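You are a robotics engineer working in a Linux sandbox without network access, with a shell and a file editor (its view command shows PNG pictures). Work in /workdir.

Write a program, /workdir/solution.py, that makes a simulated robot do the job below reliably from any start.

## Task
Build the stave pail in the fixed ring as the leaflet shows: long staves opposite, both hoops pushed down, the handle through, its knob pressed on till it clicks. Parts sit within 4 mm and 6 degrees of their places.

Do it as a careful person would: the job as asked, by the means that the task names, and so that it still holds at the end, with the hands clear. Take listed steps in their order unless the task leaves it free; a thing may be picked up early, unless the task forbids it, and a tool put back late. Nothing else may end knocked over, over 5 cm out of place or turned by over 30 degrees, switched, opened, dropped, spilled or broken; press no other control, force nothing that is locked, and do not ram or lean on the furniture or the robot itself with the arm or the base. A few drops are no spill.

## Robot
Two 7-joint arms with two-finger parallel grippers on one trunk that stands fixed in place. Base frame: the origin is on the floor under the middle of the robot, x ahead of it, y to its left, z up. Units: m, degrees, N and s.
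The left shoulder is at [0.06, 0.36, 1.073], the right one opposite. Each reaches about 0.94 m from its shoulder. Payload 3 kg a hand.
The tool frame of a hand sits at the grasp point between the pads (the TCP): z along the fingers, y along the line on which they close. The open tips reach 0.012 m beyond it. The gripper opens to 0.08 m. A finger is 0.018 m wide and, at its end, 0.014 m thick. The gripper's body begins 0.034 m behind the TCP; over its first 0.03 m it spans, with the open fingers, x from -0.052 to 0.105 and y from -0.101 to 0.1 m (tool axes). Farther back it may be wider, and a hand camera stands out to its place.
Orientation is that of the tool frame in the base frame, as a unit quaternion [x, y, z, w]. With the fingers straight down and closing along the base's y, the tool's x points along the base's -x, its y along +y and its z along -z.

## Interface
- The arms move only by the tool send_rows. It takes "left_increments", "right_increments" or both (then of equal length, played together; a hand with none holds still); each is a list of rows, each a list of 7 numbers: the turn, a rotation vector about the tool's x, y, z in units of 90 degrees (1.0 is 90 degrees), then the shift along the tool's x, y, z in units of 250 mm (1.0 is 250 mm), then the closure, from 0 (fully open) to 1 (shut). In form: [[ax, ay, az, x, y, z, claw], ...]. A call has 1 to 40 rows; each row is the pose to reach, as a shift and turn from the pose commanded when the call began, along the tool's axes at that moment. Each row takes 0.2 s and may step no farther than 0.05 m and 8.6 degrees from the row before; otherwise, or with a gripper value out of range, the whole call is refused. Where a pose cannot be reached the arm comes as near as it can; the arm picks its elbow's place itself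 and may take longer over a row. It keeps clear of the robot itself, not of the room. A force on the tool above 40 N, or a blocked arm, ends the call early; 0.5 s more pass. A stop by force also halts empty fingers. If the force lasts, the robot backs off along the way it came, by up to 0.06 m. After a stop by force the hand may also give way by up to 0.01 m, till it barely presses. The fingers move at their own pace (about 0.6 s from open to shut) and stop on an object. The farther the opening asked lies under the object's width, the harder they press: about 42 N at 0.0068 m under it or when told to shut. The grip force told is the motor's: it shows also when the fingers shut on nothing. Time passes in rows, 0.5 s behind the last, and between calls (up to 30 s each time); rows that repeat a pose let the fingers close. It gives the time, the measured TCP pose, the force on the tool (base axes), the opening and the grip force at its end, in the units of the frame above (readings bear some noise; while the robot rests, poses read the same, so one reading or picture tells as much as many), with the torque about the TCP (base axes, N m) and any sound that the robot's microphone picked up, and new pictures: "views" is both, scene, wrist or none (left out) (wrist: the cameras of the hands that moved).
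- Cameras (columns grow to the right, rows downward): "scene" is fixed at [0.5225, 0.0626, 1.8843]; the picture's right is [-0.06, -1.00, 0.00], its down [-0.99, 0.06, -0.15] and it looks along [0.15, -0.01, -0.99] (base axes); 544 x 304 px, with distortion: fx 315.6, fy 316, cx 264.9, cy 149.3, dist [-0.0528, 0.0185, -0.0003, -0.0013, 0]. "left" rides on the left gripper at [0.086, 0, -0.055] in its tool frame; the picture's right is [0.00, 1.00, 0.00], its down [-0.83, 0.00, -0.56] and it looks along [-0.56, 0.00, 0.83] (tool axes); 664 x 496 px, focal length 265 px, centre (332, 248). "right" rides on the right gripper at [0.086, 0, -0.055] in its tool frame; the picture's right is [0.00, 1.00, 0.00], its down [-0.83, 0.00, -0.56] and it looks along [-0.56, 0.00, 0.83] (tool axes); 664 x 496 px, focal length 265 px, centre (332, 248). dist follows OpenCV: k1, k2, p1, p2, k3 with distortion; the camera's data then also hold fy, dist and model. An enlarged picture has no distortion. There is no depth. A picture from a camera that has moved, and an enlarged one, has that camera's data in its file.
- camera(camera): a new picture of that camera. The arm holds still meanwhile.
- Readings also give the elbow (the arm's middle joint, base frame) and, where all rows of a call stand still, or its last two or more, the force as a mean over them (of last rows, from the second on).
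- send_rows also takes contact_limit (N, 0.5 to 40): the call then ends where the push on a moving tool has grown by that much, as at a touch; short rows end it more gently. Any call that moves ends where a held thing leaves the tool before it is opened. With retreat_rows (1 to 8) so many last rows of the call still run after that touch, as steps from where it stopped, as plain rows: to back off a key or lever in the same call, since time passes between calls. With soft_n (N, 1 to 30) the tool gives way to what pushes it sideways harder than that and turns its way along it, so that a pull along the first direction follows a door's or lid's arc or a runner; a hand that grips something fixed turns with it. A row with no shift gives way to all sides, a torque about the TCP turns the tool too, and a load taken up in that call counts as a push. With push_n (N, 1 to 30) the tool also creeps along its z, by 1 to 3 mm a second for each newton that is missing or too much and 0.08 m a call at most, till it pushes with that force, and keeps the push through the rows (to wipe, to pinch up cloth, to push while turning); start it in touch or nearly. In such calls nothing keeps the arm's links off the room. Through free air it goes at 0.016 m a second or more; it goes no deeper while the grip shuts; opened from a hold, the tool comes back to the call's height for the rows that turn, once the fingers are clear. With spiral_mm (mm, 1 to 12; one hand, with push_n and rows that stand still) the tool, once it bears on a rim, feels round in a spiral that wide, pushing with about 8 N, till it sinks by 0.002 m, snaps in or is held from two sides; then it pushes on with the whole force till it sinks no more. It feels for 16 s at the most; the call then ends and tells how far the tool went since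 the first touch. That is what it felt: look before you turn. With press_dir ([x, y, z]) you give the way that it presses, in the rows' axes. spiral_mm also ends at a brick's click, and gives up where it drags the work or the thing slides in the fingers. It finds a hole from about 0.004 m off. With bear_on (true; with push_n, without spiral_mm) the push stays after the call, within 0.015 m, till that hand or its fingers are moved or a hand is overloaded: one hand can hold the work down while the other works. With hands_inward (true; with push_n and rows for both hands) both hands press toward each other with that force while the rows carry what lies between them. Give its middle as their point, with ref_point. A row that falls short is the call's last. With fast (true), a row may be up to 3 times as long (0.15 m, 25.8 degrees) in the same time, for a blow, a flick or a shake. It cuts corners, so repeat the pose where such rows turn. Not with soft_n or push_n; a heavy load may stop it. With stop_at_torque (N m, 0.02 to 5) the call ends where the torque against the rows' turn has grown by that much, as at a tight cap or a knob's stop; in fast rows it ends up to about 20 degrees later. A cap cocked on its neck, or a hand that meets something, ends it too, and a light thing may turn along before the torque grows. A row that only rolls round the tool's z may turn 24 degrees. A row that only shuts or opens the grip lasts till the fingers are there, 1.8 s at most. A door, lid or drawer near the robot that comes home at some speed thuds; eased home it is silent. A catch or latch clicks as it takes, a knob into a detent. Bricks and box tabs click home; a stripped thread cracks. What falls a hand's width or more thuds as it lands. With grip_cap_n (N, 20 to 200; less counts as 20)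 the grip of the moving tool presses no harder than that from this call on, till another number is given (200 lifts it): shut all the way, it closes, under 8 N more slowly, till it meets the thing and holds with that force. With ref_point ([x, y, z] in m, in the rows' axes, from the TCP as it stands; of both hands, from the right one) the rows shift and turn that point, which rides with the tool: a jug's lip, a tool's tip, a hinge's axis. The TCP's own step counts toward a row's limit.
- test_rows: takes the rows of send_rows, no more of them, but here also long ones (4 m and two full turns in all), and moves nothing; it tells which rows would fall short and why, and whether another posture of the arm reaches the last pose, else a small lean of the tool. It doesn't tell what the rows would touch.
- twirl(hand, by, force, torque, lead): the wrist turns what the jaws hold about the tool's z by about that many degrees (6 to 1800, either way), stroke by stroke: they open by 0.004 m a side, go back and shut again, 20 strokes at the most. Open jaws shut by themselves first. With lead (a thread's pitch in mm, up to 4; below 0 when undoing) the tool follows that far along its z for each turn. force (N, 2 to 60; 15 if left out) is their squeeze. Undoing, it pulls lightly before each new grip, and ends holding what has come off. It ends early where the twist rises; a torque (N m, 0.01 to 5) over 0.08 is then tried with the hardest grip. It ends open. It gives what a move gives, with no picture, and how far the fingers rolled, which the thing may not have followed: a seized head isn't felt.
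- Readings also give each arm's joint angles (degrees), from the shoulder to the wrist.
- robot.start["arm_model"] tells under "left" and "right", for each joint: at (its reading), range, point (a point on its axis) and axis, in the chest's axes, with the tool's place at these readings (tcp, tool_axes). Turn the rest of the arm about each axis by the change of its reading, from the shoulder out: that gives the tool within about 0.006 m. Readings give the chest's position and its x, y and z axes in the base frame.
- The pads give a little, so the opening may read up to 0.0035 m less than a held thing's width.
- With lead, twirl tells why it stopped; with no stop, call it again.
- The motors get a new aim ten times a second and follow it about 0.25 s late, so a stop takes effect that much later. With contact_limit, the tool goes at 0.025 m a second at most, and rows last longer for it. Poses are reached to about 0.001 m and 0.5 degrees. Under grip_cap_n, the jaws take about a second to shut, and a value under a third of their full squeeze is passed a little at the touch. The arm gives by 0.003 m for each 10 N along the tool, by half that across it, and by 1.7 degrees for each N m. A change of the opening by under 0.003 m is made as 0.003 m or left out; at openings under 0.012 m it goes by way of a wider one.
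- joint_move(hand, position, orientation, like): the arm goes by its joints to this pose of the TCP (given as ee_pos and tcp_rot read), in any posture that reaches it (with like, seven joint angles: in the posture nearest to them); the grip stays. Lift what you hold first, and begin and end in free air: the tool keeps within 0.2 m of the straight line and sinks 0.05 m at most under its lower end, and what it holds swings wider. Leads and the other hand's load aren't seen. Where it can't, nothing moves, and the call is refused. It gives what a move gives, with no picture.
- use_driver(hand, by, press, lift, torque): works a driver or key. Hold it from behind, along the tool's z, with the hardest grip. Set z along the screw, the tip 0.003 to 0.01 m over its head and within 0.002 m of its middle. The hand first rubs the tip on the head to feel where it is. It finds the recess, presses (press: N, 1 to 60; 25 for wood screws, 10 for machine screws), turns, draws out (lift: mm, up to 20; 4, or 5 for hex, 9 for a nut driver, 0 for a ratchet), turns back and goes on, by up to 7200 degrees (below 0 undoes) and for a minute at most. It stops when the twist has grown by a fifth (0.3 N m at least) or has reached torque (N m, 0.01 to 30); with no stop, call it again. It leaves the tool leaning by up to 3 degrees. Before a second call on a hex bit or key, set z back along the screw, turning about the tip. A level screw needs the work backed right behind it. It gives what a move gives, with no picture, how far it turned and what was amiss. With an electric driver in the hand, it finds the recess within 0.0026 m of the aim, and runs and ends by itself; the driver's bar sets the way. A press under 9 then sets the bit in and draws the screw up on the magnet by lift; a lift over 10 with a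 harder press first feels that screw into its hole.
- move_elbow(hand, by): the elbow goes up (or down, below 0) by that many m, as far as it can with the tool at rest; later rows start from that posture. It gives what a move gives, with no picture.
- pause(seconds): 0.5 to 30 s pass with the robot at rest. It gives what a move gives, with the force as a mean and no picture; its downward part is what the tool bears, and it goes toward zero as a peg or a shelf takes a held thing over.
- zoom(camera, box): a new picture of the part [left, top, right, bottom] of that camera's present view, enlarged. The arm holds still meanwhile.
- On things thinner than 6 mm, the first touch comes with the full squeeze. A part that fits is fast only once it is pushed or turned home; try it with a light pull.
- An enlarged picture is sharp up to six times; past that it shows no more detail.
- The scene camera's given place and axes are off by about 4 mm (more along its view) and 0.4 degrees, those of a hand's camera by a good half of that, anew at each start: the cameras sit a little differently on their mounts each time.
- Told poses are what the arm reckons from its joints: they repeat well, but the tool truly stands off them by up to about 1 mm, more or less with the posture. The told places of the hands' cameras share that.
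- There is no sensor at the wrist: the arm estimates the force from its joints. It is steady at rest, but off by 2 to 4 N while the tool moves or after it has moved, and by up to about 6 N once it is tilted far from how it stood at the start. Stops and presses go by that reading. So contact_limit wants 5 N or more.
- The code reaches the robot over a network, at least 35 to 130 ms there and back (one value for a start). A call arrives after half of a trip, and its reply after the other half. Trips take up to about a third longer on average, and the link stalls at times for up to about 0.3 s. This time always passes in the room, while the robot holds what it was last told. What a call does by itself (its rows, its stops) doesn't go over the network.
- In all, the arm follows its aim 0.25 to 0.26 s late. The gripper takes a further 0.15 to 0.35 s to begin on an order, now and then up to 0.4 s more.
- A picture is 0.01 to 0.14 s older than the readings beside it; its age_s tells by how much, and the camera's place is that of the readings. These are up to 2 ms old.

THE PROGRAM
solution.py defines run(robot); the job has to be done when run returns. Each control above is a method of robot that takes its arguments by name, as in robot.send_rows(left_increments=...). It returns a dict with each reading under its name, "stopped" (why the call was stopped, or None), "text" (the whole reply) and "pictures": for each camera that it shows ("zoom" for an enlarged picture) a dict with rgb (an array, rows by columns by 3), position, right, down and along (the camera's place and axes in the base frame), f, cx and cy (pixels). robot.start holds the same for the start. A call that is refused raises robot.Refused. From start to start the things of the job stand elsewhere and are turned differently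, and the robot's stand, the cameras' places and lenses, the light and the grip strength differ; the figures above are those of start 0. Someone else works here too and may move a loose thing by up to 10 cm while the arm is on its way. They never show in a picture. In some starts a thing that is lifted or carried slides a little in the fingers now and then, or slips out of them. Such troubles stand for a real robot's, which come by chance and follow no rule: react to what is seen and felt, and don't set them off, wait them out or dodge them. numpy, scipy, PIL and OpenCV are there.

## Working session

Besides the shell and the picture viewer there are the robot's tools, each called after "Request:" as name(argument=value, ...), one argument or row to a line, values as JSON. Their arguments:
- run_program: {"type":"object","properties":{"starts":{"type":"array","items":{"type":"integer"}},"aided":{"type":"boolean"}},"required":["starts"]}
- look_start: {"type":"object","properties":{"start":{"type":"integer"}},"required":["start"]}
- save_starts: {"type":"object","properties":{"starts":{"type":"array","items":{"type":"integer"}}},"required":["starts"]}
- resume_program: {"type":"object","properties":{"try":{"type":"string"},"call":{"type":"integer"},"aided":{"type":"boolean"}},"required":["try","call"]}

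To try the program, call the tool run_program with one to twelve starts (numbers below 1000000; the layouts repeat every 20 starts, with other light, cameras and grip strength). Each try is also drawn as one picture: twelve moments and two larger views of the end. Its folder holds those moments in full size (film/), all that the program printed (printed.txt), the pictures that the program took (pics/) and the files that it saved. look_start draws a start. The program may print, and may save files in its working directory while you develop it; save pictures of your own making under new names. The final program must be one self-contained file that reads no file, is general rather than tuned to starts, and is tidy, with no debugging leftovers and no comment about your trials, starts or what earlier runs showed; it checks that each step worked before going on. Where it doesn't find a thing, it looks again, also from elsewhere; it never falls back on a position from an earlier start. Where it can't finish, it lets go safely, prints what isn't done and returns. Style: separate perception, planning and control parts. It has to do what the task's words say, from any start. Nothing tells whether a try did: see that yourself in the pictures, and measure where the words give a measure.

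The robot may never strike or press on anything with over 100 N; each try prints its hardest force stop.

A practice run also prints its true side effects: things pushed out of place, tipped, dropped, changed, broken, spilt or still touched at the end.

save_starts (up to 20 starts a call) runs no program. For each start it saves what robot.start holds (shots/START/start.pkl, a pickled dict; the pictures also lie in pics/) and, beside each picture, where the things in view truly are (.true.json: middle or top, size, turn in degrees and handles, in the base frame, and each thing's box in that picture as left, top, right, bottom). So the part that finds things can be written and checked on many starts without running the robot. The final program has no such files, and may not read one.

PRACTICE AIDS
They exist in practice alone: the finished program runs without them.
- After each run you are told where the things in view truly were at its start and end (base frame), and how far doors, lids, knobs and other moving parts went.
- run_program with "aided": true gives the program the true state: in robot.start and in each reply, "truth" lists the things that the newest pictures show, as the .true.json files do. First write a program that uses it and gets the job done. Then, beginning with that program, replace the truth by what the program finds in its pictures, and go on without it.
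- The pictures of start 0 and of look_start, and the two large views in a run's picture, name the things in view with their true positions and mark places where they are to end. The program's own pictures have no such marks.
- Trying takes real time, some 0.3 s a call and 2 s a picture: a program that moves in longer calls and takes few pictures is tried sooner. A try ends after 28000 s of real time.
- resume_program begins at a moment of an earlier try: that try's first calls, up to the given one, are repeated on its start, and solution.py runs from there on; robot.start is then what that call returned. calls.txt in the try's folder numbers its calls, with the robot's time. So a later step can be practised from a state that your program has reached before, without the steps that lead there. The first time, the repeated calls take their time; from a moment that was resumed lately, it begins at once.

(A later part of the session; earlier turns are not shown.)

```bash
cd /workdir; grep -v -E "^\[[0-9]+\] (footprints|rack |racked|held|STATE)" runs/081_start115/dbg.txt | sed -e 's/  */ /g' | cut -c1-230 | awk -F'[][]' '$2>=150' | head -150
```

```text
[152] STOP stopped in row 9 (left hand): the force on the tool changed by as much [-0.4, -1.6, 2.6] [-0.6, -0.4, -0.1]
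[152] SEND left 12 from [809.5 178.7 961.1] to [809.6 177.7 928.8] [ 0.5 -7.9 -6.2] [-0.4 6.1 -7.9] at [809.2 178.7 942.4] off 0.3 J [-37.6 73.6 68.8 77.2 -14.9 50.9 -79.5] w 42.2 F [-0.4, -1.6, 2.6]
[152] PRINT The stave stands 14 mm high; trying again
[159] SEND right 3 from [ 500. -450.1 1050.1] to [ 500. -450.1 1050.1] [ -0.1 0. -10. ] [-10. 0. 0.1] at [ 500.2 -449.8 1050.3] off 0.0 J [ -6.6 -15. -4.9 138.4 -1.5 56.8 -10.2] w 0.0 F [-0.8, -0.7, 1.0]
[160] T [([0.81, 0.171, 0.852], 0, 90.0), ([0.81, 0.1, 0.761], 0, -90.0)]
[161] SEND right 19 from [ 500.2 -449.8 1050.3] to [787.2 112.9 914.1] [ 2.6 7.2 -6.4] [ 2.8 -6.9 -6.6] at [787.4 112.3 915. ] off 0.1 J [ 15.1 61.3 25.8 64.3 33. 25. -105.7] w 0.0 F [0.5, 0.3, 0.1]
[162] T [([0.809, 0.171, 0.852], 0, 89.0), ([0.81, 0.099, 0.761], 0, -90.0)]
[163] SEND right 2 from [787.4 112.3 915. ] to [787.2 112.9 914.1] [ 2.6 7.2 -6.4] [ 2.8 -6.9 -6.6] at [787.5 113.7 914. ] off 0.1 J [ 15.4 61.6 25.7 63.9 32.8 25. -105.5] w 0.0 F [0.7, 1.0, 0.6]
[164] T [([0.809, 0.171, 0.853], 0, 89.0), ([0.81, 0.099, 0.761], 0, -90.0)]
[165] SEND right 2 from [787.5 113.7 914. ] to [787.2 112.9 914.1] [ 2.6 7.2 -6.4] [ 2.8 -6.9 -6.6] at [786.7 113.1 913.9] off 0.3 J [ 15.3 61.2 25.8 64.7 33.1 24.3 -105.4] w 0.0 F [-0.1, 1.2, -0.4]
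[166] T [([0.809, 0.171, 0.852], 0, 89.0), ([0.81, 0.099, 0.761], 0, -90.0)]
[167] SEND right 2 from [786.7 113.1 913.9] to [787.2 112.9 914.1] [ 2.6 7.2 -6.4] [ 2.8 -6.9 -6.6] at [787.6 112.2 915. ] off 0.2 J [ 15.1 61.3 25.9 64.3 32.9 25. -105.7] w 0.0 F [-0.7, 2.1, 1.2]
[168] T [([0.809, 0.171, 0.852], 0, 89.0), ([0.81, 0.099, 0.761], 0, -90.0)]
[169] SEND right 4 from [787.6 112.2 915. ] to [796.3 138.2 891.6] [ 2.6 7.2 -6.4] [ 2.8 -6.9 -6.6] at [796.2 138.1 891.7] off 0.4 J [ 19.8 69.4 23.8 52.4 30.3 26.7 -102.1] w 0.0 F [0.6, 2.1, 1.1]
[170] T [([0.809, 0.171, 0.853], 0, 89.0), ([0.81, 0.099, 0.761], 0, -90.0)]
[171] SEND right 2 from [796.2 138.1 891.7] to [796.3 138.2 891.6] [ 2.6 7.2 -6.4] [ 2.8 -6.9 -6.6] at [795.8 138.3 891. ] off 0.3 J [ 20. 69.6 23.5 51.7 29.9 27.9 -101.7] w 0.0 F [0.2, 1.2, -0.7]
[172] T [([0.809, 0.171, 0.853], 0, 89.0), ([0.81, 0.099, 0.761], 0, -90.0)]
[173] SEND right 2 from [795.8 138.3 891. ] to [796.3 138.2 891.6] [ 2.6 7.2 -6.4] [ 2.8 -6.9 -6.6] at [796.8 138.4 891.9] off 0.5 J [ 19.9 69.5 23.8 52. 30.2 27. -102. ] w 0.0 F [-0.3, 0.9, 0.9]
[174] T [([0.809, 0.171, 0.852], 0, 89.0), ([0.81, 0.099, 0.761], 0, -90.0)]
[175] SEND right 2 from [796.8 138.4 891.9] to [796.3 138.2 891.6] [ 2.6 7.2 -6.4] [ 2.8 -6.9 -6.6] at [796. 138. 891.5] off 0.3 J [ 19.9 69.6 23.5 51.7 29.9 27.9 -101.7] w 0.0 F [-0.2, -0.1, 1.1]
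[176] T [([0.809, 0.171, 0.852], 0, 89.0), ([0.81, 0.099, 0.761], 0, -90.0)]
[177] SEND right 3 from [796. 138. 891.5] to [796.2 146.6 891.6] [ 2.6 7.2 -6.4] [ 2.8 -6.9 -6.6] at [796. 147.3 892.3] off 0.4 J [ 21.5 71. 22.6 48.7 29.1 28.4 -99.6] w 0.0 F [0.3, 2.2, 1.5]
[178] T [([0.809, 0.171, 0.853], 0, 89.0), ([0.81, 0.099, 0.761], 0, -90.0)]
[179] SEND left 3 from [808.6 174.8 928.7] to [808.6 174.8 928.7] [ 0.6 -7.9 -6.1] [-0.5 6.1 -7.9] at [808.4 174.5 928.5] off 0.3 J [-37.1 74.4 68. 77.5 -14.5 49.7 -80.1] w 42.6 F [0.3, -1.2, -1.1]
[180] T [([0.809, 0.171, 0.852], 0, 89.0), ([0.81, 0.099, 0.761], 0, -90.0)]
[181] SEND left 3 from [808.4 174.5 928.5] to [808.4 174.5 928.5] [ 0.6 -7.9 -6.1] [-0.5 6.1 -7.9] at [808.4 174.6 928.5] off 0.0 J [-37.1 74.4 68. 77.5 -14.5 49.7 -80.1] w 43.0 F [0.0, -1.0, -0.5]
[182] T [([0.809, 0.171, 0.85], 1, 88.0), ([0.81, 0.099, 0.761], 0, -90.0)]
[183] SEND left 3 from [808.4 174.6 928.5] to [808.4 174.6 928.5] [ 0.6 -7.9 -6.1] [-0.5 6.1 -7.9] at [808.4 174.5 928.5] off 0.0 J [-37.1 74.4 68. 77.5 -14.5 49.7 -80.1] w 51.0 F [0.2, -1.2, -0.4]
[184] T [([0.81, 0.171, 0.85], 1, 88.0), ([0.81, 0.099, 0.761], 0, -90.0)]
[185] SEND right 5 from [796. 147.3 892.3] to [796.2 152.1 891.6] [ 2.6 7.2 -6.4] [ 2.8 -6.9 -6.6] at [796. 151.6 891.7] off 0.4 J [ 21.9 72.2 22.8 46.8 28.8 29.1 -99.8] w 0.0 F [0.3, 0.5, 0.1]
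[186] T [([0.81, 0.174, 0.85], 1, 88.0), ([0.81, 0.099, 0.761], 0, -90.0)]
[187] SEND right 23 from [796. 151.6 891.7] to [796.2 142.6 891.6] [ 2.6 7.2 -6.4] [ 2.8 -6.9 -6.6] at [797.1 142.5 891.4] off 0.3 J [ 20.6 70.6 23.4 50.1 29.4 27.8 -100.9] w 0.0 F [0.5, 0.6, 1.2]
[188] T [([0.81, 0.172, 0.85], 0, 88.0), ([0.81, 0.099, 0.761], 0, -90.0)]
[191] SEND right 6 from [797.1 142.5 891.4] to [787.2 112.9 914.1] [ 2.6 7.2 -6.4] [ 2.8 -6.9 -6.6] at [787. 112.1 914.3] off 0.4 J [ 16. 60.9 24.3 64.3 34.8 25.5 -106.4] w 0.0 F [-0.7, 0.6, 0.9]
[192] T [([0.81, 0.172, 0.85], 0, 88.0), ([0.81, 0.099, 0.761], 0, -90.0)]
[193] SEND left 3 from [808.4 174.5 928.5] to [808.4 174.5 928.5] [ 0.6 -7.9 -6.1] [-0.5 6.1 -7.9] at [808.4 174.4 928.5] off 0.0 J [-37.1 74.4 68. 77.4 -14.5 49.7 -80.1] w 72.2 F [0.2, -1.6, -1.3]
[194] T [([0.81, 0.172, 0.85], 0, 88.0), ([0.81, 0.099, 0.761], 0, -90.0)]
[195] SEND left 4 from [808.4 174.4 928.5] to [807. 194.1 943.8] [ 0.6 -7.9 -6.1] [-0.5 6.1 -7.9] at [807.2 194. 943.7] off 0.0 J [-39.4 73. 68.7 78.2 -13.9 51.5 -80.4] w 72.2 F [0.1, -2.9, -1.2]
[196] T [([0.81, 0.172, 0.85], 0, 88.0), ([0.81, 0.099, 0.761], 0, -90.0)]
[205] -> l90 r72 z0 t0
[205] === seat -90 right cost 0.4
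[219] STOP stopped in row 17 (right hand): the held thing left the tool; the comm [-1.4, -1.2, -1.9] [0.3, 1.5, 0.5]
[219] SEND right 19 from [ 855.2 -262.3 980.3] to [811.1 29.8 972.6] [ 0. 6.4 -7.7] [ 0. -7.7 -6.4] at [824.9 -4.5 975.3] off 11.4 J [ -1.4 61.2 40.6 57.5 -5.8 49.5 -63.1] w 32.8 F [0.3, 1.5, 0.5]
[219] PRINT Standing the staves: it slipped out of the fingers; looking them over
[281] SURE L [747.9 -28.2 745.9] 0.80 vs truth [-0.1 -0.5 -0.4] tilt 94/94.4
[281] REVIEW racked 8 seated 1 strays ['L [747.9 -28.2 745.9] vs truth [-0.1 -0.5 -0.4] tilt 94/94.4'] missing 0 0 117
[286] -> l90 r72 z0 t0
[286] >>> retrieve
[286] PICKUP [747.9 -28.2 745.9] out [ 0.8 -0. -10. ] up [-10. -0.1 -0.8] None 5
[286] PICKUP after [-21.4 21. 0. ] False
[286] PICKUP after [-28.3 10. 0. ] False
[286] PICKUP after [-56.6 19.9 0. ] False
[286] === seat -54 left cost 0.9
[319] -> l90 r72 z0 t0 | s-54 r74 z0 t0
[319] >>> retrieve
[319] PICKUP [747.9 -28.2 745.9] out [ 0.8 -0. -10. ] up [-10. -0.1 -0.8] None 4
[319] PICKUP after [-60. -0.6 0. ] True
[319] PRINT A stave lies out of the hands' reach; drawing it nearer
[320] SEND left 3 from [ 781.4 144.7 1019. ] to [ 781.4 144.7 1019. ] [-2. -3.2 -9.3] [-9.6 -1.4 2.6] at [ 781.4 144.7 1018.9] off 0.0 J [ 7.3 51.6 7.9 48.3 14.5 88.2 21.6] w 0.0 F [0.7, -1.4, -1.7]
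[321] SEND left 15 from [ 781.4 144.7 1018.9] to [662.2 -29.2 807. ] [ 0. 0. -10.] [-2.1 9.8 0. ] at [662.3 -29.3 808.5] off 0.2 J [ 21.5 50.2 14.3 83.8 -14.6 47.8 -37.3] w 0.0 F [-0.1, -1.0, 0.5]
[322] SEND left 2 from [662.3 -29.3 808.5] to [662.2 -29.2 807. ] [ 0. 0. -10.] [-2.1 9.8 0. ] at [662. -29.6 806.4] off 0.3 J [ 21.5 50.4 14.3 83.8 -14.5 47.6 -37.2] w 0.0 F [-0.3, -0.6, 1.3]
[323] SEND left 2 from [662. -29.6 806.4] to [662.2 -29.2 807. ] [ 0. 0. -10.] [-2.1 9.8 0. ] at [662.5 -29.1 806.7] off 0.2 J [ 21.8 50.3 14. 83.9 -14.9 47.5 -36.9] w 0.0 F [0.0, -2.1, -0.1]
[324] SEND left 2 from [662.5 -29.1 806.7] to [662.2 -29.2 807. ] [ 0. 0. -10.] [-2.1 9.8 0. ] at [662.5 -29.2 806.8] off 0.4 J [ 21.8 50.3 14. 83.9 -14.9 47.5 -36.9] w 0.0 F [0.2, -2.3, -0.2]
[325] SEND left 8 from [662.5 -29.2 806.8] to [662.2 -29.2 772. ] [ 0. 0. -10.] [-2.1 9.8 0. ] at [661.6 -29.1 772.4] off 0.4 J [ 22.1 54.2 13.5 82.1 -15.1 45.9 -36.9] w 0.0 F [-0.8, -1.0, -0.2]
[326] STOP stopped in row 9 (left hand): the force on the tool changed by as much [-1.5, -0.8, 1.3] [-0.8, -0.8, -0.4]
[326] SEND left 9 from [661.6 -29.1 772.4] to [662.2 -29.2 760. ] [ -0. 0. -10.] [-2.1 9.8 -0. ] at [662.7 -29.6 763. ] off 0.3 J [ 22.2 55.3 13.4 81.8 -15.3 44.6 -36.9] w 0.0 F [-1.5, -0.8, 1.3]
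[326] PICKUP wipe from [662.7 -29.6 763. ] [-1.5, -0.8, 1.3]
[327] SEND left 30 from [662.7 -29.6 763. ] to [602.7 -30.2 763. ] [ -0. -0. -10.] [-2.1 9.8 -0. ] at [601.5 -30.3 756.8] off 0.3 J [ 23.6 48.3 13.2 96.6 -16.6 36.9 -32. ] w 0.0 F [0.1, -1.8, -1.6]
[327] PICKUP wiped [-61.2 -0.7 -6.2] [0.1, -1.8, -1.6] None
[328] SEND left 11 from [601.5 -30.3 756.8] to [601.5 -30.3 786.8] [ 0. 0. -10.] [-2.1 9.8 -0. ] at [601.8 -30.4 786.8] off 0.2 J [ 22.8 44.8 14.1 98. -15.8 39.1 -32.4] w 0.0 F [-0.8, -1.3, -2.9]
[329] SEND left 3 from [601.8 -30.4 786.8] to [601.8 -30.4 786.8] [ 0. -0. -10.] [-2.1 9.8 -0. ] at [601.8 -30.4 786.8] off 0.0 J [ 22.8 44.8 14.1 98. -15.8 39.1 -32.4] w 28.0 F [-0.6, -1.2, -2.9]
[330] SEND right 3 from [ 499.1 -449.8 1050.1] to [ 499.1 -449.8 1050.1] [ 0. -0.1 -10. ] [-10. -0. -0.] at [ 499.1 -450.2 1050.3] off 0.0 J [-18.6 -15.5 6.7 139. 1.8 56.3 -13.3] w 72.0 F [-1.3, -1.2, -0.3]
[388] SURE L [719.4 -29.2 746. ] 0.82 vs truth [ 0.4 -0.5 -0.2] tilt 94/94.3
[388] REVIEW racked 7 seated 2 strays ['L [719.4 -29.2 746. ] vs truth [ 0.4 -0.5 -0.2] tilt 94/94.3'] missing 0 0 119
[388] >>> retrieve
[388] PICKUP [719.4 -29.2 746. ] out [ 0.8 -0. -10. ] up [-10. -0.1 -0.8] None 5
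[388] PICKUP after [-59.9 3.7 0. ] True
[388] PRINT A stave lies out of the hands' reach; drawing it nearer
[389] SEND right 3 from [664.1 -28.1 868.2] to [664.1 -28.1 868.2] [ 2.5 -2.5 -9.4] [-5.8 -8.1 0.7] at [664.3 -28.4 868.2] off 0.0 J [ 12.5 40.3 23.5 95.1 -46.7 51.9 6.3] w 0.0 F [-2.5, -0.6, 3.0]
[390] SEND right 18 from [664.3 -28.4 868.2] to [718.5 -29. 812.2] [ 6.3 -1.5 -7.7] [ 7.4 -1.8 6.4] at [718.2 -29.1 811.9] off 0.2 J [ 13. 48.8 18.4 92.7 -86.5 35.3 -71.8] w 0.0 F [-1.5, -1.4, 2.5]
[391] SEND right 2 from [718.2 -29.1 811.9] to [718.5 -29. 812.2] [ 6.3 -1.5 -7.7] [ 7.4 -1.8 6.4] at [718.7 -28.9 811.9] off 0.2 J [ 13. 48.9 18.4 92.6 -86.4 35.3 -71.8] w 0.0 F [-1.3, -0.2, 2.3]
[392] SEND right 2 from [718.7 -28.9 811.9] to [718.5 -29. 812.2] [ 6.3 -1.5 -7.7] [ 7.4 -1.8 6.4] at [718.4 -29.1 812.9] off 0.3 J [ 13.1 48.7 18.2 92.8 -87. 34.9 -71. ] w 0.0 F [-0.8, 0.0, 2.3]
[393] SEND right 2 from [718.4 -29.1 812.9] to [718.5 -29. 812.2] [ 6.3 -1.5 -7.7] [ 7.4 -1.8 6.4] at [718.3 -28.9 811.7] off 0.3 J [ 13.1 48.8 18.2 92.7 -87.1 34.9 -70.9] w 0.0 F [-1.3, -0.6, 2.5]
[394] SEND right 8 from [718.3 -28.9 811.7] to [718.5 -29. 777.2] [ 6.3 -1.5 -7.7] [ 7.4 -1.8 6.4] at [719.1 -29.2 777.5] off 0.4 J [ 14.3 53. 16.7 90. -89.3 34. -69.1] w 0.0 F [-1.9, -1.0, 3.1]
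[395] SEND right 9 from [719.1 -29.2 777.5] to [718.5 -29. 765.2] [ 6.3 -1.5 -7.7] [ 7.4 -1.8 6.4] at [718.3 -29.5 768.5] off 0.1 J [ 14.8 54. 16.2 89.4 -89.9 34.1 -67.9] w 0.0 F [-2.5, -2.2, 9.1]
[395] PICKUP wipe from [718.3 -29.5 768.5] [-2.5, -2.2, 9.1]
[396] SEND right 30 from [718.3 -29.5 768.5] to [658.4 -25.8 768.5] [ 6.3 -1.5 -7.7] [ 7.4 -1.8 6.4] at [660.4 -26.5 767.2] off 0.2 J [ 17.2 47.8 15.4 100.4 -94.4 34.9 -58.1] w 0.0 F [1.1, -1.1, 7.5]
[396] PICKUP wiped [-57.9 3. -1.3] [1.1, -1.1, 7.5] None
[397] SEND right 11 from [660.4 -26.5 767.2] to [660.4 -26.5 797.2] [ 6.3 -1.5 -7.6] [ 7.4 -1.8 6.5] at [658. -25.8 794. ] off 0.3 J [ 16.5 44.1 16.3 102.7 -91.6 34.9 -60.7] w 0.0 F [-1.3, -0.8, 1.9]
[398] SEND left 3 from [ 499. 449.8 1050. ] to [ 499. 449.8 1050. ] [ -0. 0. -10.] [-10. -0.1 -0. ] at [ 499.2 449.7 1049.9] off 0.0 J [ -7.3 -15.6 -4.1 139. -1.4 56.6 -10.1] w 28.0 F [1.2, -0.7, -1.3]
[399] SEND right 3 from [658. -25.8 794. ] to [658. -25.8 794. ] [ 6.2 -1.5 -7.7] [ 7.5 -1.8 6.4] at [658.2 -25.9 794. ] off 0.0 J [ 16.5 44.1 16.2 102.7 -91.6 34.9 -60.8] w 28.0 F [-1.2, -0.8, 1.9]
[457] SURE L [718.5 -28.8 746. ] 0.82 vs truth [ 0.5 -0.1 -0.3] tilt 94/94.3
[457] REVIEW racked 7 seated 2 strays ['L [718.5 -28.8 746. ] vs truth [ 0.5 -0.1 -0.3] tilt 94/94.3'] missing 0 0 142
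[457] >>> retrieve
[457] PICKUP [718.5 -28.8 746. ] out [ 0.8 -0.1 -10. ] up [-10. -0.1 -0.7] None 5
[457] PICKUP after [-59.9 3.6 0. ] True
[457] PRINT A stave lies out of the hands' reach; drawing it nearer
[458] SEND right 3 from [664.2 -27.8 868.1] to [664.2 -27.8 868.1] [ 2.4 -2.5 -9.4] [-5.8 -8.1 0.7] at [664.2 -27.8 868.1] off 0.0 J [ 4.7 43.6 33.9 94. -54.1 56.6 9.4] w 0.0 F [-1.7, -1.4, 0.8]
[459] SEND right 13 from [664.2 -27.8 868.1] to [686.3 -19.4 810.8] [ 1.5 0.8 -9.8] [-9.5 3. -1.2] at [686.8 -19.5 810.7] off 0.4 J [ 1.8 50.5 30.3 93.3 -39.1 36.1 68.3] w 0.0 F [-0.3, -0.5, 1.0]
[460] SEND right 2 from [686.8 -19.5 810.7] to [686.3 -19.4 810.8] [ 1.5 0.8 -9.8] [-9.5 3. -1.2] at [686.2 -20.2 810.5] off 0.5 J [ 1.3 50.5 30.7 93.4 -38.6 36.1 67.9] w 0.0 F [-0.8, -0.3, 0.4]
[461] SEND right 2 from [686.2 -20.2 810.5] to [686.3 -19.4 810.8] [ 1.5 0.8 -9.8] [-9.5 3. -1.2] at [685.8 -18.5 810.6] off 0.5 J [ 1.8 50.5 30.5 93.3 -39. 36.1 67.9] w 0.0 F [-1.7, 0.5, 0.6]
[462] SEND right 2 from [685.8 -18.5 810.6] to [686.3 -19.4 810.8] [ 1.5 0.8 -9.8] [-9.5 3. -1.2] at [685.9 -19.9 811.8] off 0.3 J [ 1.7 50.2 30.4 93.5 -38.9 36.1 68.3] w 0.0 F [-1.3, 0.3, 0.8]
[463] SEND right 9 from [685.9 -19.9 811.8] to [686.3 -19.4 775.8] [ 1.5 0.8 -9.8] [-9.5 3. -1.2] at [686.8 -19.6 775.3] off 0.5 J [ 3.4 54.5 28.3 91.1 -39.5 34.4 68.3] w 0.0 F [-0.2, 1.1, 0.8]
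[464] STOP stopped in row 8 (right hand): the force on the tool changed by as muc [0.4, -0.2, -2.4] [-0.5, 1.5, 0.8]
[464] SEND right 8 from [686.8 -19.6 775.3] to [686.3 -19.4 763.8] [ 1.5 0.8 -9.8] [-9.5 3. -1.2] at [685.7 -20.1 767. ] off 0.3 J [ 3.9 55. 27.5 91.3 -40.2 33. 68.6] w 0.0 F [-0.5, 1.5, 0.8]
[464] PICKUP wipe from [685.7 -20.1 767. ] [-0.5, 1.5, 0.8]
[465] SEND right 31 from [685.7 -20.1 767. ] to [625.8 -16.5 767. ] [ 1.5 0.8 -9.8] [-9.5 2.9 -1.2] at [627.7 -15.3 766.7] off 0.3 J [ 5.4 48.3 25.4 103.7 -42.5 26.5 75.6] w 0.0 F [2.0, 0.0, 7.2]
[465] PICKUP wiped [-58. 4.8 -0.3] [2.0, 0.0, 7.2] None
[466] SEND right 11 from [627.7 -15.3 766.7] to [627.7 -15.3 796.7] [ 1.6 0.8 -9.8] [-9.5 2.9 -1.3] at [625.9 -15.4 792.5] off 0.3 J [ 4. 45. 27.3 105.5 -40.4 28.3 74.2] w 0.0 F [-0.9, -0.2, 0.6]
[467] SEND left 3 from [ 499.2 449.7 1049.9] to [ 499.2 449.7 1049.9] [ -0. 0. -10.] [-10. -0.1 -0. ] at [ 499.2 450. 1049.9] off 0.1 J [ -7.3 -15.7 -4.1 139. -1.4 56.6 -10.1] w 28.0 F [1.0, 0.5, -2.4]
[468] SEND right 3 from [625.9 -15.4 792.5] to [625.9 -15.4 792.5] [ 1.5 0.8 -9.8] [-9.5 2.9 -1.2] at [625.8 -15.4 793.1] off 0.0 J [ 4. 44.9 27.4 105.5 -40.4 28.4 74.2] w 28.0 F [-1.5, 0.0, 1.1]
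[528] SURE L [673.1 -25. 746. ] 0.82 vs truth [ 0.1 -0.3 -0.2] tilt 94/94.3
[528] REVIEW racked 7 seated 2 strays ['L [673.1 -25. 746. ] vs truth [ 0.1 -0.3 -0.2] tilt 94/94.3'] missing 0 0 162
[528] >>> retrieve
[528] PICKUP [673.1 -25. 746. ] out [ 0.7 0.2 -10. ] up [-10. 0. -0.7] ('left', np.float64(11.4), 'edge', array([ 58.7, 0. , 164.5]), array([ 0.2, 0.2, -10. ]), 0.0576) 10
[529] SEND right 12 from [637.1 -45.1 873.3] to [ 500. -450. 1050.] [ 0. 0. -10.] [-10. -0. 0.] at [ 498.8 -450. 1048.6] off 0.4 J [-23. -15.6 10.8 139. 3.8 56.3 -14.6] w 79.8 F [-1.0, -0.8, 1.1]
[530] SEND right 2 from [ 498.8 -450. 1048.6] to [ 500. -450. 1050.] [ -0. -0. -10.] [-10. 0. 0.] at [ 500. -449.9 1050.2] off 0.5 J [-23.1 -15.5 11.1 138.8 3. 56.4 -13.9] w 79.8 F [-1.1, -0.2, 1.4]
[531] SEND right 2 from [ 500. -449.9 1050.2] to [ 500. -450. 1050.] [ -0. -0. -10.] [-10. 0. 0.] at [ 500. -450. 1050.2] off 0.3 J [-23. -15.4 10.8 138.7 3.7 56.6 -14.6] w 79.8 F [-0.2, -0.1, -0.9]
[532] SEND right 2 from [ 500. -450. 1050.2] to [ 500. -450. 1050.] [ -0. -0. -10.] [-10. 0. 0.] at [ 500. -450.1 1050.2] off 0.3 J [-23. -15.4 10.8 138.7 3.7 56.6 -14.5] w 79.8 F [-0.3, 0.0, -0.8]
[533] SEND left 14 from [ 499.2 450. 1049.9] to [601.8 -26.1 799. ] [ 0.2 0.2 -10. ] [-10. 0. -0.2] at [601.8 -26.2 798.9] off 0.3 J [ 26.3 42.5 10.4 99.1 -14.1 39.5 44.9] w 57.9 F [-0.3, -0.6, -0.6]
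[534] SEND left 2 from [601.8 -26.2 798.9] to [601.8 -26.1 799. ] [ 0.2 0.2 -10. ] [-10. 0. -0.2] at [601.6 -25.8 798.8] off 0.1 J [ 26.2 42.4 10.4 99.4 -14. 39.3 44.7] w 57.9 F [-0.3, -1.0, -1.3]
[535] SEND left 2 from [601.6 -25.8 798.8] to [601.8 -26.1 799. ] [ 0.2 0.2 -10. ] [-10. 0. -0.2] at [602.3 -26.5 798.8] off 0.2 J [ 26.2 42.5 10.4 99.1 -14. 39.4 44.7] w 57.9 F [-1.2, 0.4, -1.4]
[536] SEND left 2 from [602.3 -26.5 798.8] to [601.8 -26.1 799. ] [ 0.2 0.2 -10. ] [-10. 0. -0.2] at [601.5 -25.9 798.8] off 0.4 J [ 26.1 42.2 10.4 99.8 -14.1 38.5 44.8] w 57.9 F [-0.2, -1.3, -1.5]
[536] PRINT A stave has fallen; picking it up
[538] SEND left 9 from [601.5 -25.9 798.8] to [602.8 -25.1 754. ] [ 0.2 0.2 -10. ] [-10. 0. -0.2] at [602.8 -25.1 754.3] off 0.4 J [ 26.6 47.8 9.6 97.2 -14.4 36. 44.7] w 57.9 F [-0.2, -2.9, -1.3]
[539] SEND left 3 from [602.8 -25.1 754.3] to [602.8 -25.1 754.3] [ 0.2 0.2 -10. ] [-10. 0. -0.2] at [602.9 -24.9 754.2] off 0.0 J [ 26.6 47.9 9.5 97.2 -14.4 36. 44.7] w 42.6 F [-0.4, -2.7, -0.8]
[540] SEND left 6 from [602.9 -24.9 754.2] to [602.9 -24.9 814.2] [ 0.2 0.2 -10. ] [-10. 0. -0.2] at [602.3 -24.8 814.7] off 0.1 J [ 25.6 40.6 10.9 99.7 -12.8 40.8 43.7] w 42.6 F [-0.5, -2.4, -2.1]
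[541] right hand out of reach, approached as far as the arm can: row 21 (row 21: the arm would meet the robot's body; short by 0.011 m and 8.0 degrees)
[541] SEND right 31 from [ 500. -450.1 1050.2] to [ 389.5 -243.3 924.4] [8.6 5. 0.6] [-1.8 1.9 9.7] at [ 390.7 -372.3 970.8] off 54.2 J [ 33.8 -52.6 -53.1 173.9 113.8 8.2 -45.7] w 79.8 F [-0.8, 0.6, 2.7]
[541] TEXT ["right hand out of reach, approached as far as the arm can: row 21 (row 21: the arm would meet the robot's body; short by 0.011 m and 8.0 degrees)"]
[543] right hand out of reach, approached as far as the arm can: row 12 (row 12: joint 5, 6 at its end (1 is at the shoulder); short by 0.009 m and 6.0 degr
[543] SEND right 20 from [ 390.7 -372.3 970.8] to [ 500. -450. 1050.] [ 0. 0. -10.] [-10. -0. 0.] at [ 451.3 -415.1 1013. ] off 49.0 J [ 64.7 -28. -71.5 134.1 164.5 -32.6 -138.7] w 79.8 F [-0.3, 0.1, 1.0]
[543] TEXT ['right hand out of reach, approached as far as the arm can: row 12 (row 12: joint 5, 6 at its end (1 is at the shoulder); short by 0.009 m and 6.0 degrees)']
[543] PRINT Standing the staves: the right arm fell short; looking them over
[558] PRINT Standing the staves: the right arm fell short; looking them over
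```

```bash
cd /workdir; ls dev dev/src; wc -l dev/src/*; cat dev/src/40_routes.py
```

```text
dev:
b.sh
b2.py
b3.py
base.py
c1.py
chk.py
dbg.py
ds.py
e1.py
e2.py
e3.py
e4.py
e5.py
e6.py
e7.py
e8.py
ed.py
enumg.py
ev.sh
fake.py
geo.py
inj.py
kin.py
lib.py
lint.py
lt.sh
lv.sh
m1.py
m2.py
m3.py
m4.py
m5.py
m6.py
mk.sh
mont.py
off.py
opt.py
opt2.py
opt3.py
opt4.py
par.sh
pic.py
r.sh
replay.py
rv.py
solution_080.py
src
src_024
src_048
src_050
src_061
src_063
src_065
src_068
src_069
src_077
src_080
t1.py
t10.py
t11.py
t12.py
t13.py
t14.py
t15.py
t16.py
t2.py
t20.py
t21.py
t22.py
t23.py
t24.py
t25.py
t26.py
t27.py
t28.py
t29.py
t3.py
t30.py
t31.py
t32.py
t33.py
t4.py
t40.py
t41.py
t42.py
t43.py
t44.py
t45.py
t46.py
t47.py
t48.py
t49.py
t5.py
t6.py
t7.py
t8.py
t9.py

dev/src:
00_head.py
10_geometry.py
20_shapes.py
30_views.py
31_finding.py
32_strays.py
40_routes.py
41_staves.py
42_loose.py
43_retrieval.py
60_control.py
70_workshop.py
71_stock.py
72_stavework.py
73_hoopwork.py
74_handlework.py
80_run.py
    31 dev/src/00_head.py
   127 dev/src/10_geometry.py
   260 dev/src/20_shapes.py
   231 dev/src/30_views.py
   320 dev/src/31_finding.py
   121 dev/src/32_strays.py
   254 dev/src/40_routes.py
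   183 dev/src/41_staves.py
   177 dev/src/42_loose.py
   253 dev/src/43_retrieval.py
   151 dev/src/60_control.py
   281 dev/src/70_workshop.py
   369 dev/src/71_stock.py
   251 dev/src/72_stavework.py
    87 dev/src/73_hoopwork.py
   208 dev/src/74_handlework.py
    30 dev/src/80_run.py
  3334 total
# ======================================================================================
# Planning: what an arm can reach, and its ways through free air
# ======================================================================================

DOWN = frame(-Z, Y)


def poses_of(coordinates):
    """Tool poses from rows of (x, y, z, tilt about x, tilt about y, yaw from DOWN)."""
    coordinates = np.atleast_2d(coordinates)
    tilts = Rotation.from_rotvec(coordinates[:, 3:] * [1, 1, 0])
    yaws = Rotation.from_rotvec(coordinates[:, 3:] * [0, 0, 1])
    poses = np.tile(np.eye(4), (len(coordinates), 1, 1))
    poses[:, :3, :3] = (tilts * yaws).as_matrix() @ DOWN
    poses[:, :3, 3] = coordinates[:, :3]
    return poses


def effort(first, second):
    """The length of a way between coordinates, with turns counted in and heights counted double."""
    return np.linalg.norm((second - first) * [1, 1, 2, 0.25, 0.25, 0.2], axis=-1)


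class Kinematics:
    """One arm's reach with its elbow up. Its twist is the hand's turn on the wrist, in degrees."""

    def __init__(self, model, chest):
        points = outward(chest, model["point"])
        axes = np.array(model["axis"]) @ chest[:3, :3].T
        self.first_tool = chest @ pose(model["tcp"], frame(*np.array(model["tool_axes"])[[2, 1]]))
        self.shoulder = points[0]
        self.upper_arm = np.linalg.norm(points[3] - points[0])
        self.forearm = np.linalg.norm(points[4] - points[3])
        self.crook = math.acos(abs(unit(points[4] - points[3]) @ unit(axes[4])))
        wrist = inward(self.first_tool, points[5])
        self.behind, self.aside = -wrist[2], math.hypot(*wrist[:2])
        self.sense = -np.sign(axes[6] @ self.first_tool[:3, 2])
        self.twist_zero = azimuth(wrist) - self.sense * model["at"][6]
        self.twist_range = np.sort(self.twist_at(np.array(model["range"][6])))

    def twist_at(self, last_joint):
        return self.twist_zero + self.sense * last_joint

    def spare(self, tools):
        """How much farther the arm could stretch."""
        way = tools[..., :3, 3] - self.shoulder
        along = dot(way, tools[..., :3, 2])
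        across = np.sqrt(np.maximum(dot(way, way) - along ** 2, 0))
        return self.upper_arm + self.forearm - np.hypot(along - self.behind, across - self.aside)

    def _posture(self, tools):
        """The way from the hand's stem to the wrist, and the forearm's direction."""
        z = tools[..., :3, 2]
        stem = tools[..., :3, 3] - self.behind * z - self.shoulder
        forearm = unit(stem)
        for _ in range(3):
            side = -unit(forearm - z * dot(forearm, z)[..., None])
            wrist = stem + self.aside * side
            length = np.linalg.norm(wrist, axis=-1)
            cosine = (self.forearm ** 2 + length ** 2 - self.upper_arm ** 2) / (2 * self.forearm * length)
            dip = (np.arccos(np.clip(cosine, -1, 1)) + self.crook)[..., None]
            ahead = unit(wrist)
            forearm = ahead * np.cos(dip) - unit(Z - ahead * ahead[..., 2:]) * np.sin(dip)
        return side, forearm

    def wrist_angles(self, tools):
        """The twist, the bend between forearm and hand, and that bend's roll from downward."""
        side, forearm = self._posture(tools)
        z = tools[..., :3, 2]
        twist = np.degrees(np.arctan2(dot(side, tools[..., :3, 1]), dot(side, tools[..., :3, 0])))
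        roll = angle(np.cross(forearm, z), np.cross(forearm, -Z))
        return wrapped(twist, self.twist_range.mean()), angle(forearm, z), roll

    def wrist_distance(self, tool, points):
        """How far each point is from the wrist, which bulges out on one side."""
        side, forearm = self._posture(tool)
        wrist = tool[:3, 3] - self.behind * tool[:3, 2] + self.aside * side
        bulge = wrist + WRIST_BULGE * unit(np.cross(tool[:3, 2], forearm))
        return np.linalg.norm(points[:, None] - [wrist, bulge], axis=2).min(axis=1) - WRIST_RADIUS

    def gaps(self, tools, opening, points):
        """How near the hand or its wrist comes to each point, on its way through the poses."""
        gaps = np.full(len(points), 1.0)
        for tool in tools:
            near = (np.abs(inward(tool, points) - [0.03, 0, -0.14]) < [0.11, 0.13, 0.18]).all(axis=1)
            gaps[near] = np.minimum(gaps[near], hand_distance(tool, opening, points[near]))
            gaps = np.minimum(gaps, self.wrist_distance(tool, points))
        return gaps

    def twist_room(self, tools):
        """Degrees left to the end of the twist, with what a swing of the elbow adds."""
        twist = self.wrist_angles(tools)[0]
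        swing = np.interp(self.spare(tools), [0.0, 0.03], [-4.0, 10.0])
        return np.minimum(twist - self.twist_range[0], self.twist_range[1] - twist) + swing

    def ease(self, tools):
        """Above zero where the arm is neither stretched, twisted to its end nor straight at the wrist."""
        _, bend, roll = self.wrist_angles(tools)
        return np.min([(self.spare(tools) - 0.002) / 0.002, self.twist_room(tools) / 3,
                       (bend - 20) / 20, (130 - roll) / 20], axis=0)

    def coordinates(self, tool, twist=None):
        """The inverse of poses_of, with the yaw counted the way that the wrist can go."""
        tilt = unit(np.cross(-Z, tool[:3, 2])) * math.radians(angle(-Z, tool[:3, 2]))
        yaw = azimuth((rotation(-tilt) @ tool[:3, :3] @ DOWN.T)[:, 0])
        leaning = [np.r_[tool[:3, 3], share * tilt[:2], math.radians(yaw)] for share in np.linspace(0, 1, 8)]
        twists = self.wrist_angles(poses_of(leaning))[0]
        by_tilt = wrapped(np.diff(twists)).sum()
        upright = (twists[-1] if twist is None else twist) - by_tilt
        yaw = wrapped(yaw, upright + azimuth(tool[:3, 3] - self.shoulder))
        return np.r_[tool[:3, 3], tilt[:2], math.radians(yaw)]


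class Relief:
    """The heights of all that stands above a floor."""

    CELL, CORNER, CELLS = 0.004, np.array([0.0, -1.0]), (400, 500)

    def __init__(self, floor, points):
        self.heights, self._grown = np.full(self.CELLS, floor, np.float32), {}
        np.maximum.at(self.heights, self._cells(points), points[:, 2])

    def _cells(self, points):
        cells = np.rint((points[..., :2] - self.CORNER) / self.CELL).astype(int)
        cells = np.clip(cells, 0, np.array(self.CELLS) - 1)
        return cells[..., 0], cells[..., 1]

    def clears(self, tools, cloud, clearance=0.012):
        """Whether a cloud that rides on the tool stays above everything, and so far beside it, for each pose."""
        if clearance not in self._grown:
            size = 2 * round(clearance / self.CELL) + 1
            disc = cv2.getStructuringElement(cv2.MORPH_ELLIPSE, (size, size))
            self._grown[clearance] = cv2.dilate(self.heights, disc) + 0.008
        points = carried(tools, cloud)
        return (points[..., 2] > self._grown[clearance][self._cells(points)]).all(axis=-1)


class Router:
    """Finds ways and viewpoints for a hand with all that it carries."""

    def __init__(self, kinematics, relief, cloud):
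        self.kinematics, self.relief, self.cloud = kinematics, relief, cloud
        self.random = np.random.default_rng(0)

    def admits(self, tools):
        return (self.kinematics.ease(tools) > 0) & self.relief.clears(tools, self.cloud)

    def _is_open(self, start, goal):
        count = max(2, math.ceil(effort(start, goal) / 0.012))
        tools = poses_of(np.linspace(start, goal, count + 1))
        ease, twists = self.kinematics.ease(tools), self.kinematics.wrist_angles(tools)[0]
        return (ease.min() >= min(0, ease[0], ease[-1]) and np.abs(np.diff(twists)).max() < 30
                and self.relief.clears(tools[1:-1], self.cloud).all())

    def _corners(self, start, goal):
        """The coordinates to go by, so that all legs are open; two at most, if that can be."""
        def length(vias):
            return sum(map(effort, (start, *vias), (*vias, goal)))

        if self._is_open(start, goal):
            return ()
        straight = np.r_[np.arange(0.02, 0.25, 0.02)[:, None] * Z,
                         revolved([(0.04, 0), (0.08, 0), (0.08, 0.015)], range(0, 360, 15))] @ np.eye(3, 6)
        for spread in (0.5, 1.0, 2.0):
            shares = np.repeat(self.random.choice([0, 0, 0.25, 0.5, 0.75, 1, 1], (900, 2)), 3, axis=1)
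            noise = self.random.normal(size=(900, 6)) * [0.05, 0.05, 0.05, 0.15, 0.15, 0.3]
            noise[::2, 2] += 0.04
            noise[1::2, 2:5] *= 0.1
            vias = start + shares * (goal - start) + spread * noise
            vias = sorted(vias[self.admits(poses_of(vias))], key=lambda via: length([via]))[:200]
            beside = np.r_[start + straight, goal + straight]
            firsts, lasts, single = [], [], []
            for via in sorted([*vias, *beside[self.admits(poses_of(beside))]], key=lambda via: length([via])):
                from_start, to_goal = self._is_open(start, via), self._is_open(via, goal)
                firsts += [via] * int(from_start)
                lasts += [via] * int(to_goal)
                if from_start and to_goal:
                    single = [(via,)]
                    break
            for corners in sorted([*single, *itertools.product(firsts[:40], lasts[:25])], key=length)[:300] + single:
                if len(corners) == 1 or self._is_open(*corners):
                    return corners
        return self._detour(start, goal)

    def _detour(self, start, goal):
        """Any number of coordinates to go by, found by growing ways from both ends till they meet."""
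        trees = [[start]], [[goal]]
        for turn_of in (0, 1) * 3000:
            grown, other = trees[turn_of], trees[1 - turn_of]
            way = grown[int(len(grown) * math.sqrt(self.random.random()))]
            via = way[-1] + self.random.normal(size=6) * [0.02, 0.02, 0.02, 0.08, 0.08, 0.12] + 0.01 * np.eye(6)[2]
            if self.admits(poses_of(via))[0] and self._is_open(way[-1], via):
                grown.append([*way, via])
                rest = other[effort(via, np.array([each[-1] for each in other])).argmin()]
                if self._is_open(via, rest[-1]):
                    return self._shortened([*grown[-1], *rest[::-1]][::1 - 2 * turn_of])[1:-1]
        raise NoWay("there is no free way for the hand")

    def _shortened(self, corners):
        if len(corners) < 3:
            return corners
        farthest = next((k for k in range(len(corners) - 1, 1, -1) if self._is_open(corners[0], corners[k])), 1)
        return [corners[0], *self._shortened(corners[farthest:])]

    def route(self, start, twist, goal):
        """The poses of a free way, spaced as rows."""
        ends = [self.kinematics.coordinates(start, twist), self.kinematics.coordinates(goal)]
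        corners = [ends[0], *self._corners(*ends), ends[1]]
        poses = []
        for first, second in zip(corners, corners[1:]):
            way = second - first
            count = math.ceil(max(np.linalg.norm(way[:3]) / 0.04,
                                  (np.linalg.norm(way[3:5]) + abs(way[5])) / math.radians(8), 1))
            poses += list(poses_of(np.linspace(first, second, count + 1)[1:]))
        return poses

    def way_into_the_open(self, tool):
        """The shortest level shift, not away from the robot, that takes the hand out from among things; or None."""
        shifts = []
        for degrees in range(100, 261, 10):
            run = np.arange(0, 0.14, 0.005)[:, None] * (turn(Z, degrees) @ X)
            tools = np.array([shifted(tool, shift - 0.003 * Z) for shift in run])
            passable = self.relief.clears(tools, self.cloud, 0.004) & (self.kinematics.spare(tools) > 0.002)
            shifts += list(run[np.logical_and.accumulate(passable) & self.relief.clears(tools, self.cloud, 0.024)])
        return min(shifts, key=np.linalg.norm, default=None)

    def viewpoint(self, mount, target, direction, distance, twist, level=None):
        """The free tool pose that comes nearest to the wish.

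        The camera is to stand at that distance and in that direction from the target, with the
        direction `level`, if one is given, running across its picture.
        """
        count = 6000
        directions = unit(unit(direction) + self.random.normal(size=(count, 3))
                          * self.random.choice([0.03, 0.15, 0.4], (count, 1)))
        distances = distance * np.exp(self.random.choice([-0.15, 0, 0, 0.15, 0.3, 0.5], count))
        sides = unit(np.cross(directions, self.random.normal(size=(count, 3))))
        cameras = np.tile(np.eye(4), (count, 1, 1))
        cameras[:, :3, :3] = np.stack([np.cross(directions, sides), sides, -directions], axis=-1)
        cameras[:, :3, 3] = target + directions * distances[:, None]
        tools = cameras @ inverse(mount)
        twists, bends, rolls = self.kinematics.wrist_angles(tools)
        costs = ((angle(directions, direction) / 15) ** 2 + (np.log(distances / distance) / 0.25) ** 2
                 + ((twists - twist) / 50) ** 2)
        if level is not None:
            costs += (wrapped(angle(cameras[:, :3, 0], level), period=180) / 8) ** 2
        easy = ((self.kinematics.spare(tools) > 0.008) & (self.kinematics.twist_room(tools) > 20)
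                & (bends > 35) & (bends < 140) & (rolls < 70))
        for tool in tools[easy][np.argsort(costs[easy])]:
            if self.relief.clears(shifted(tool, -0.01 * Z), self.cloud):
                return tool
        raise NoWay("the camera cannot get a look at it")
```

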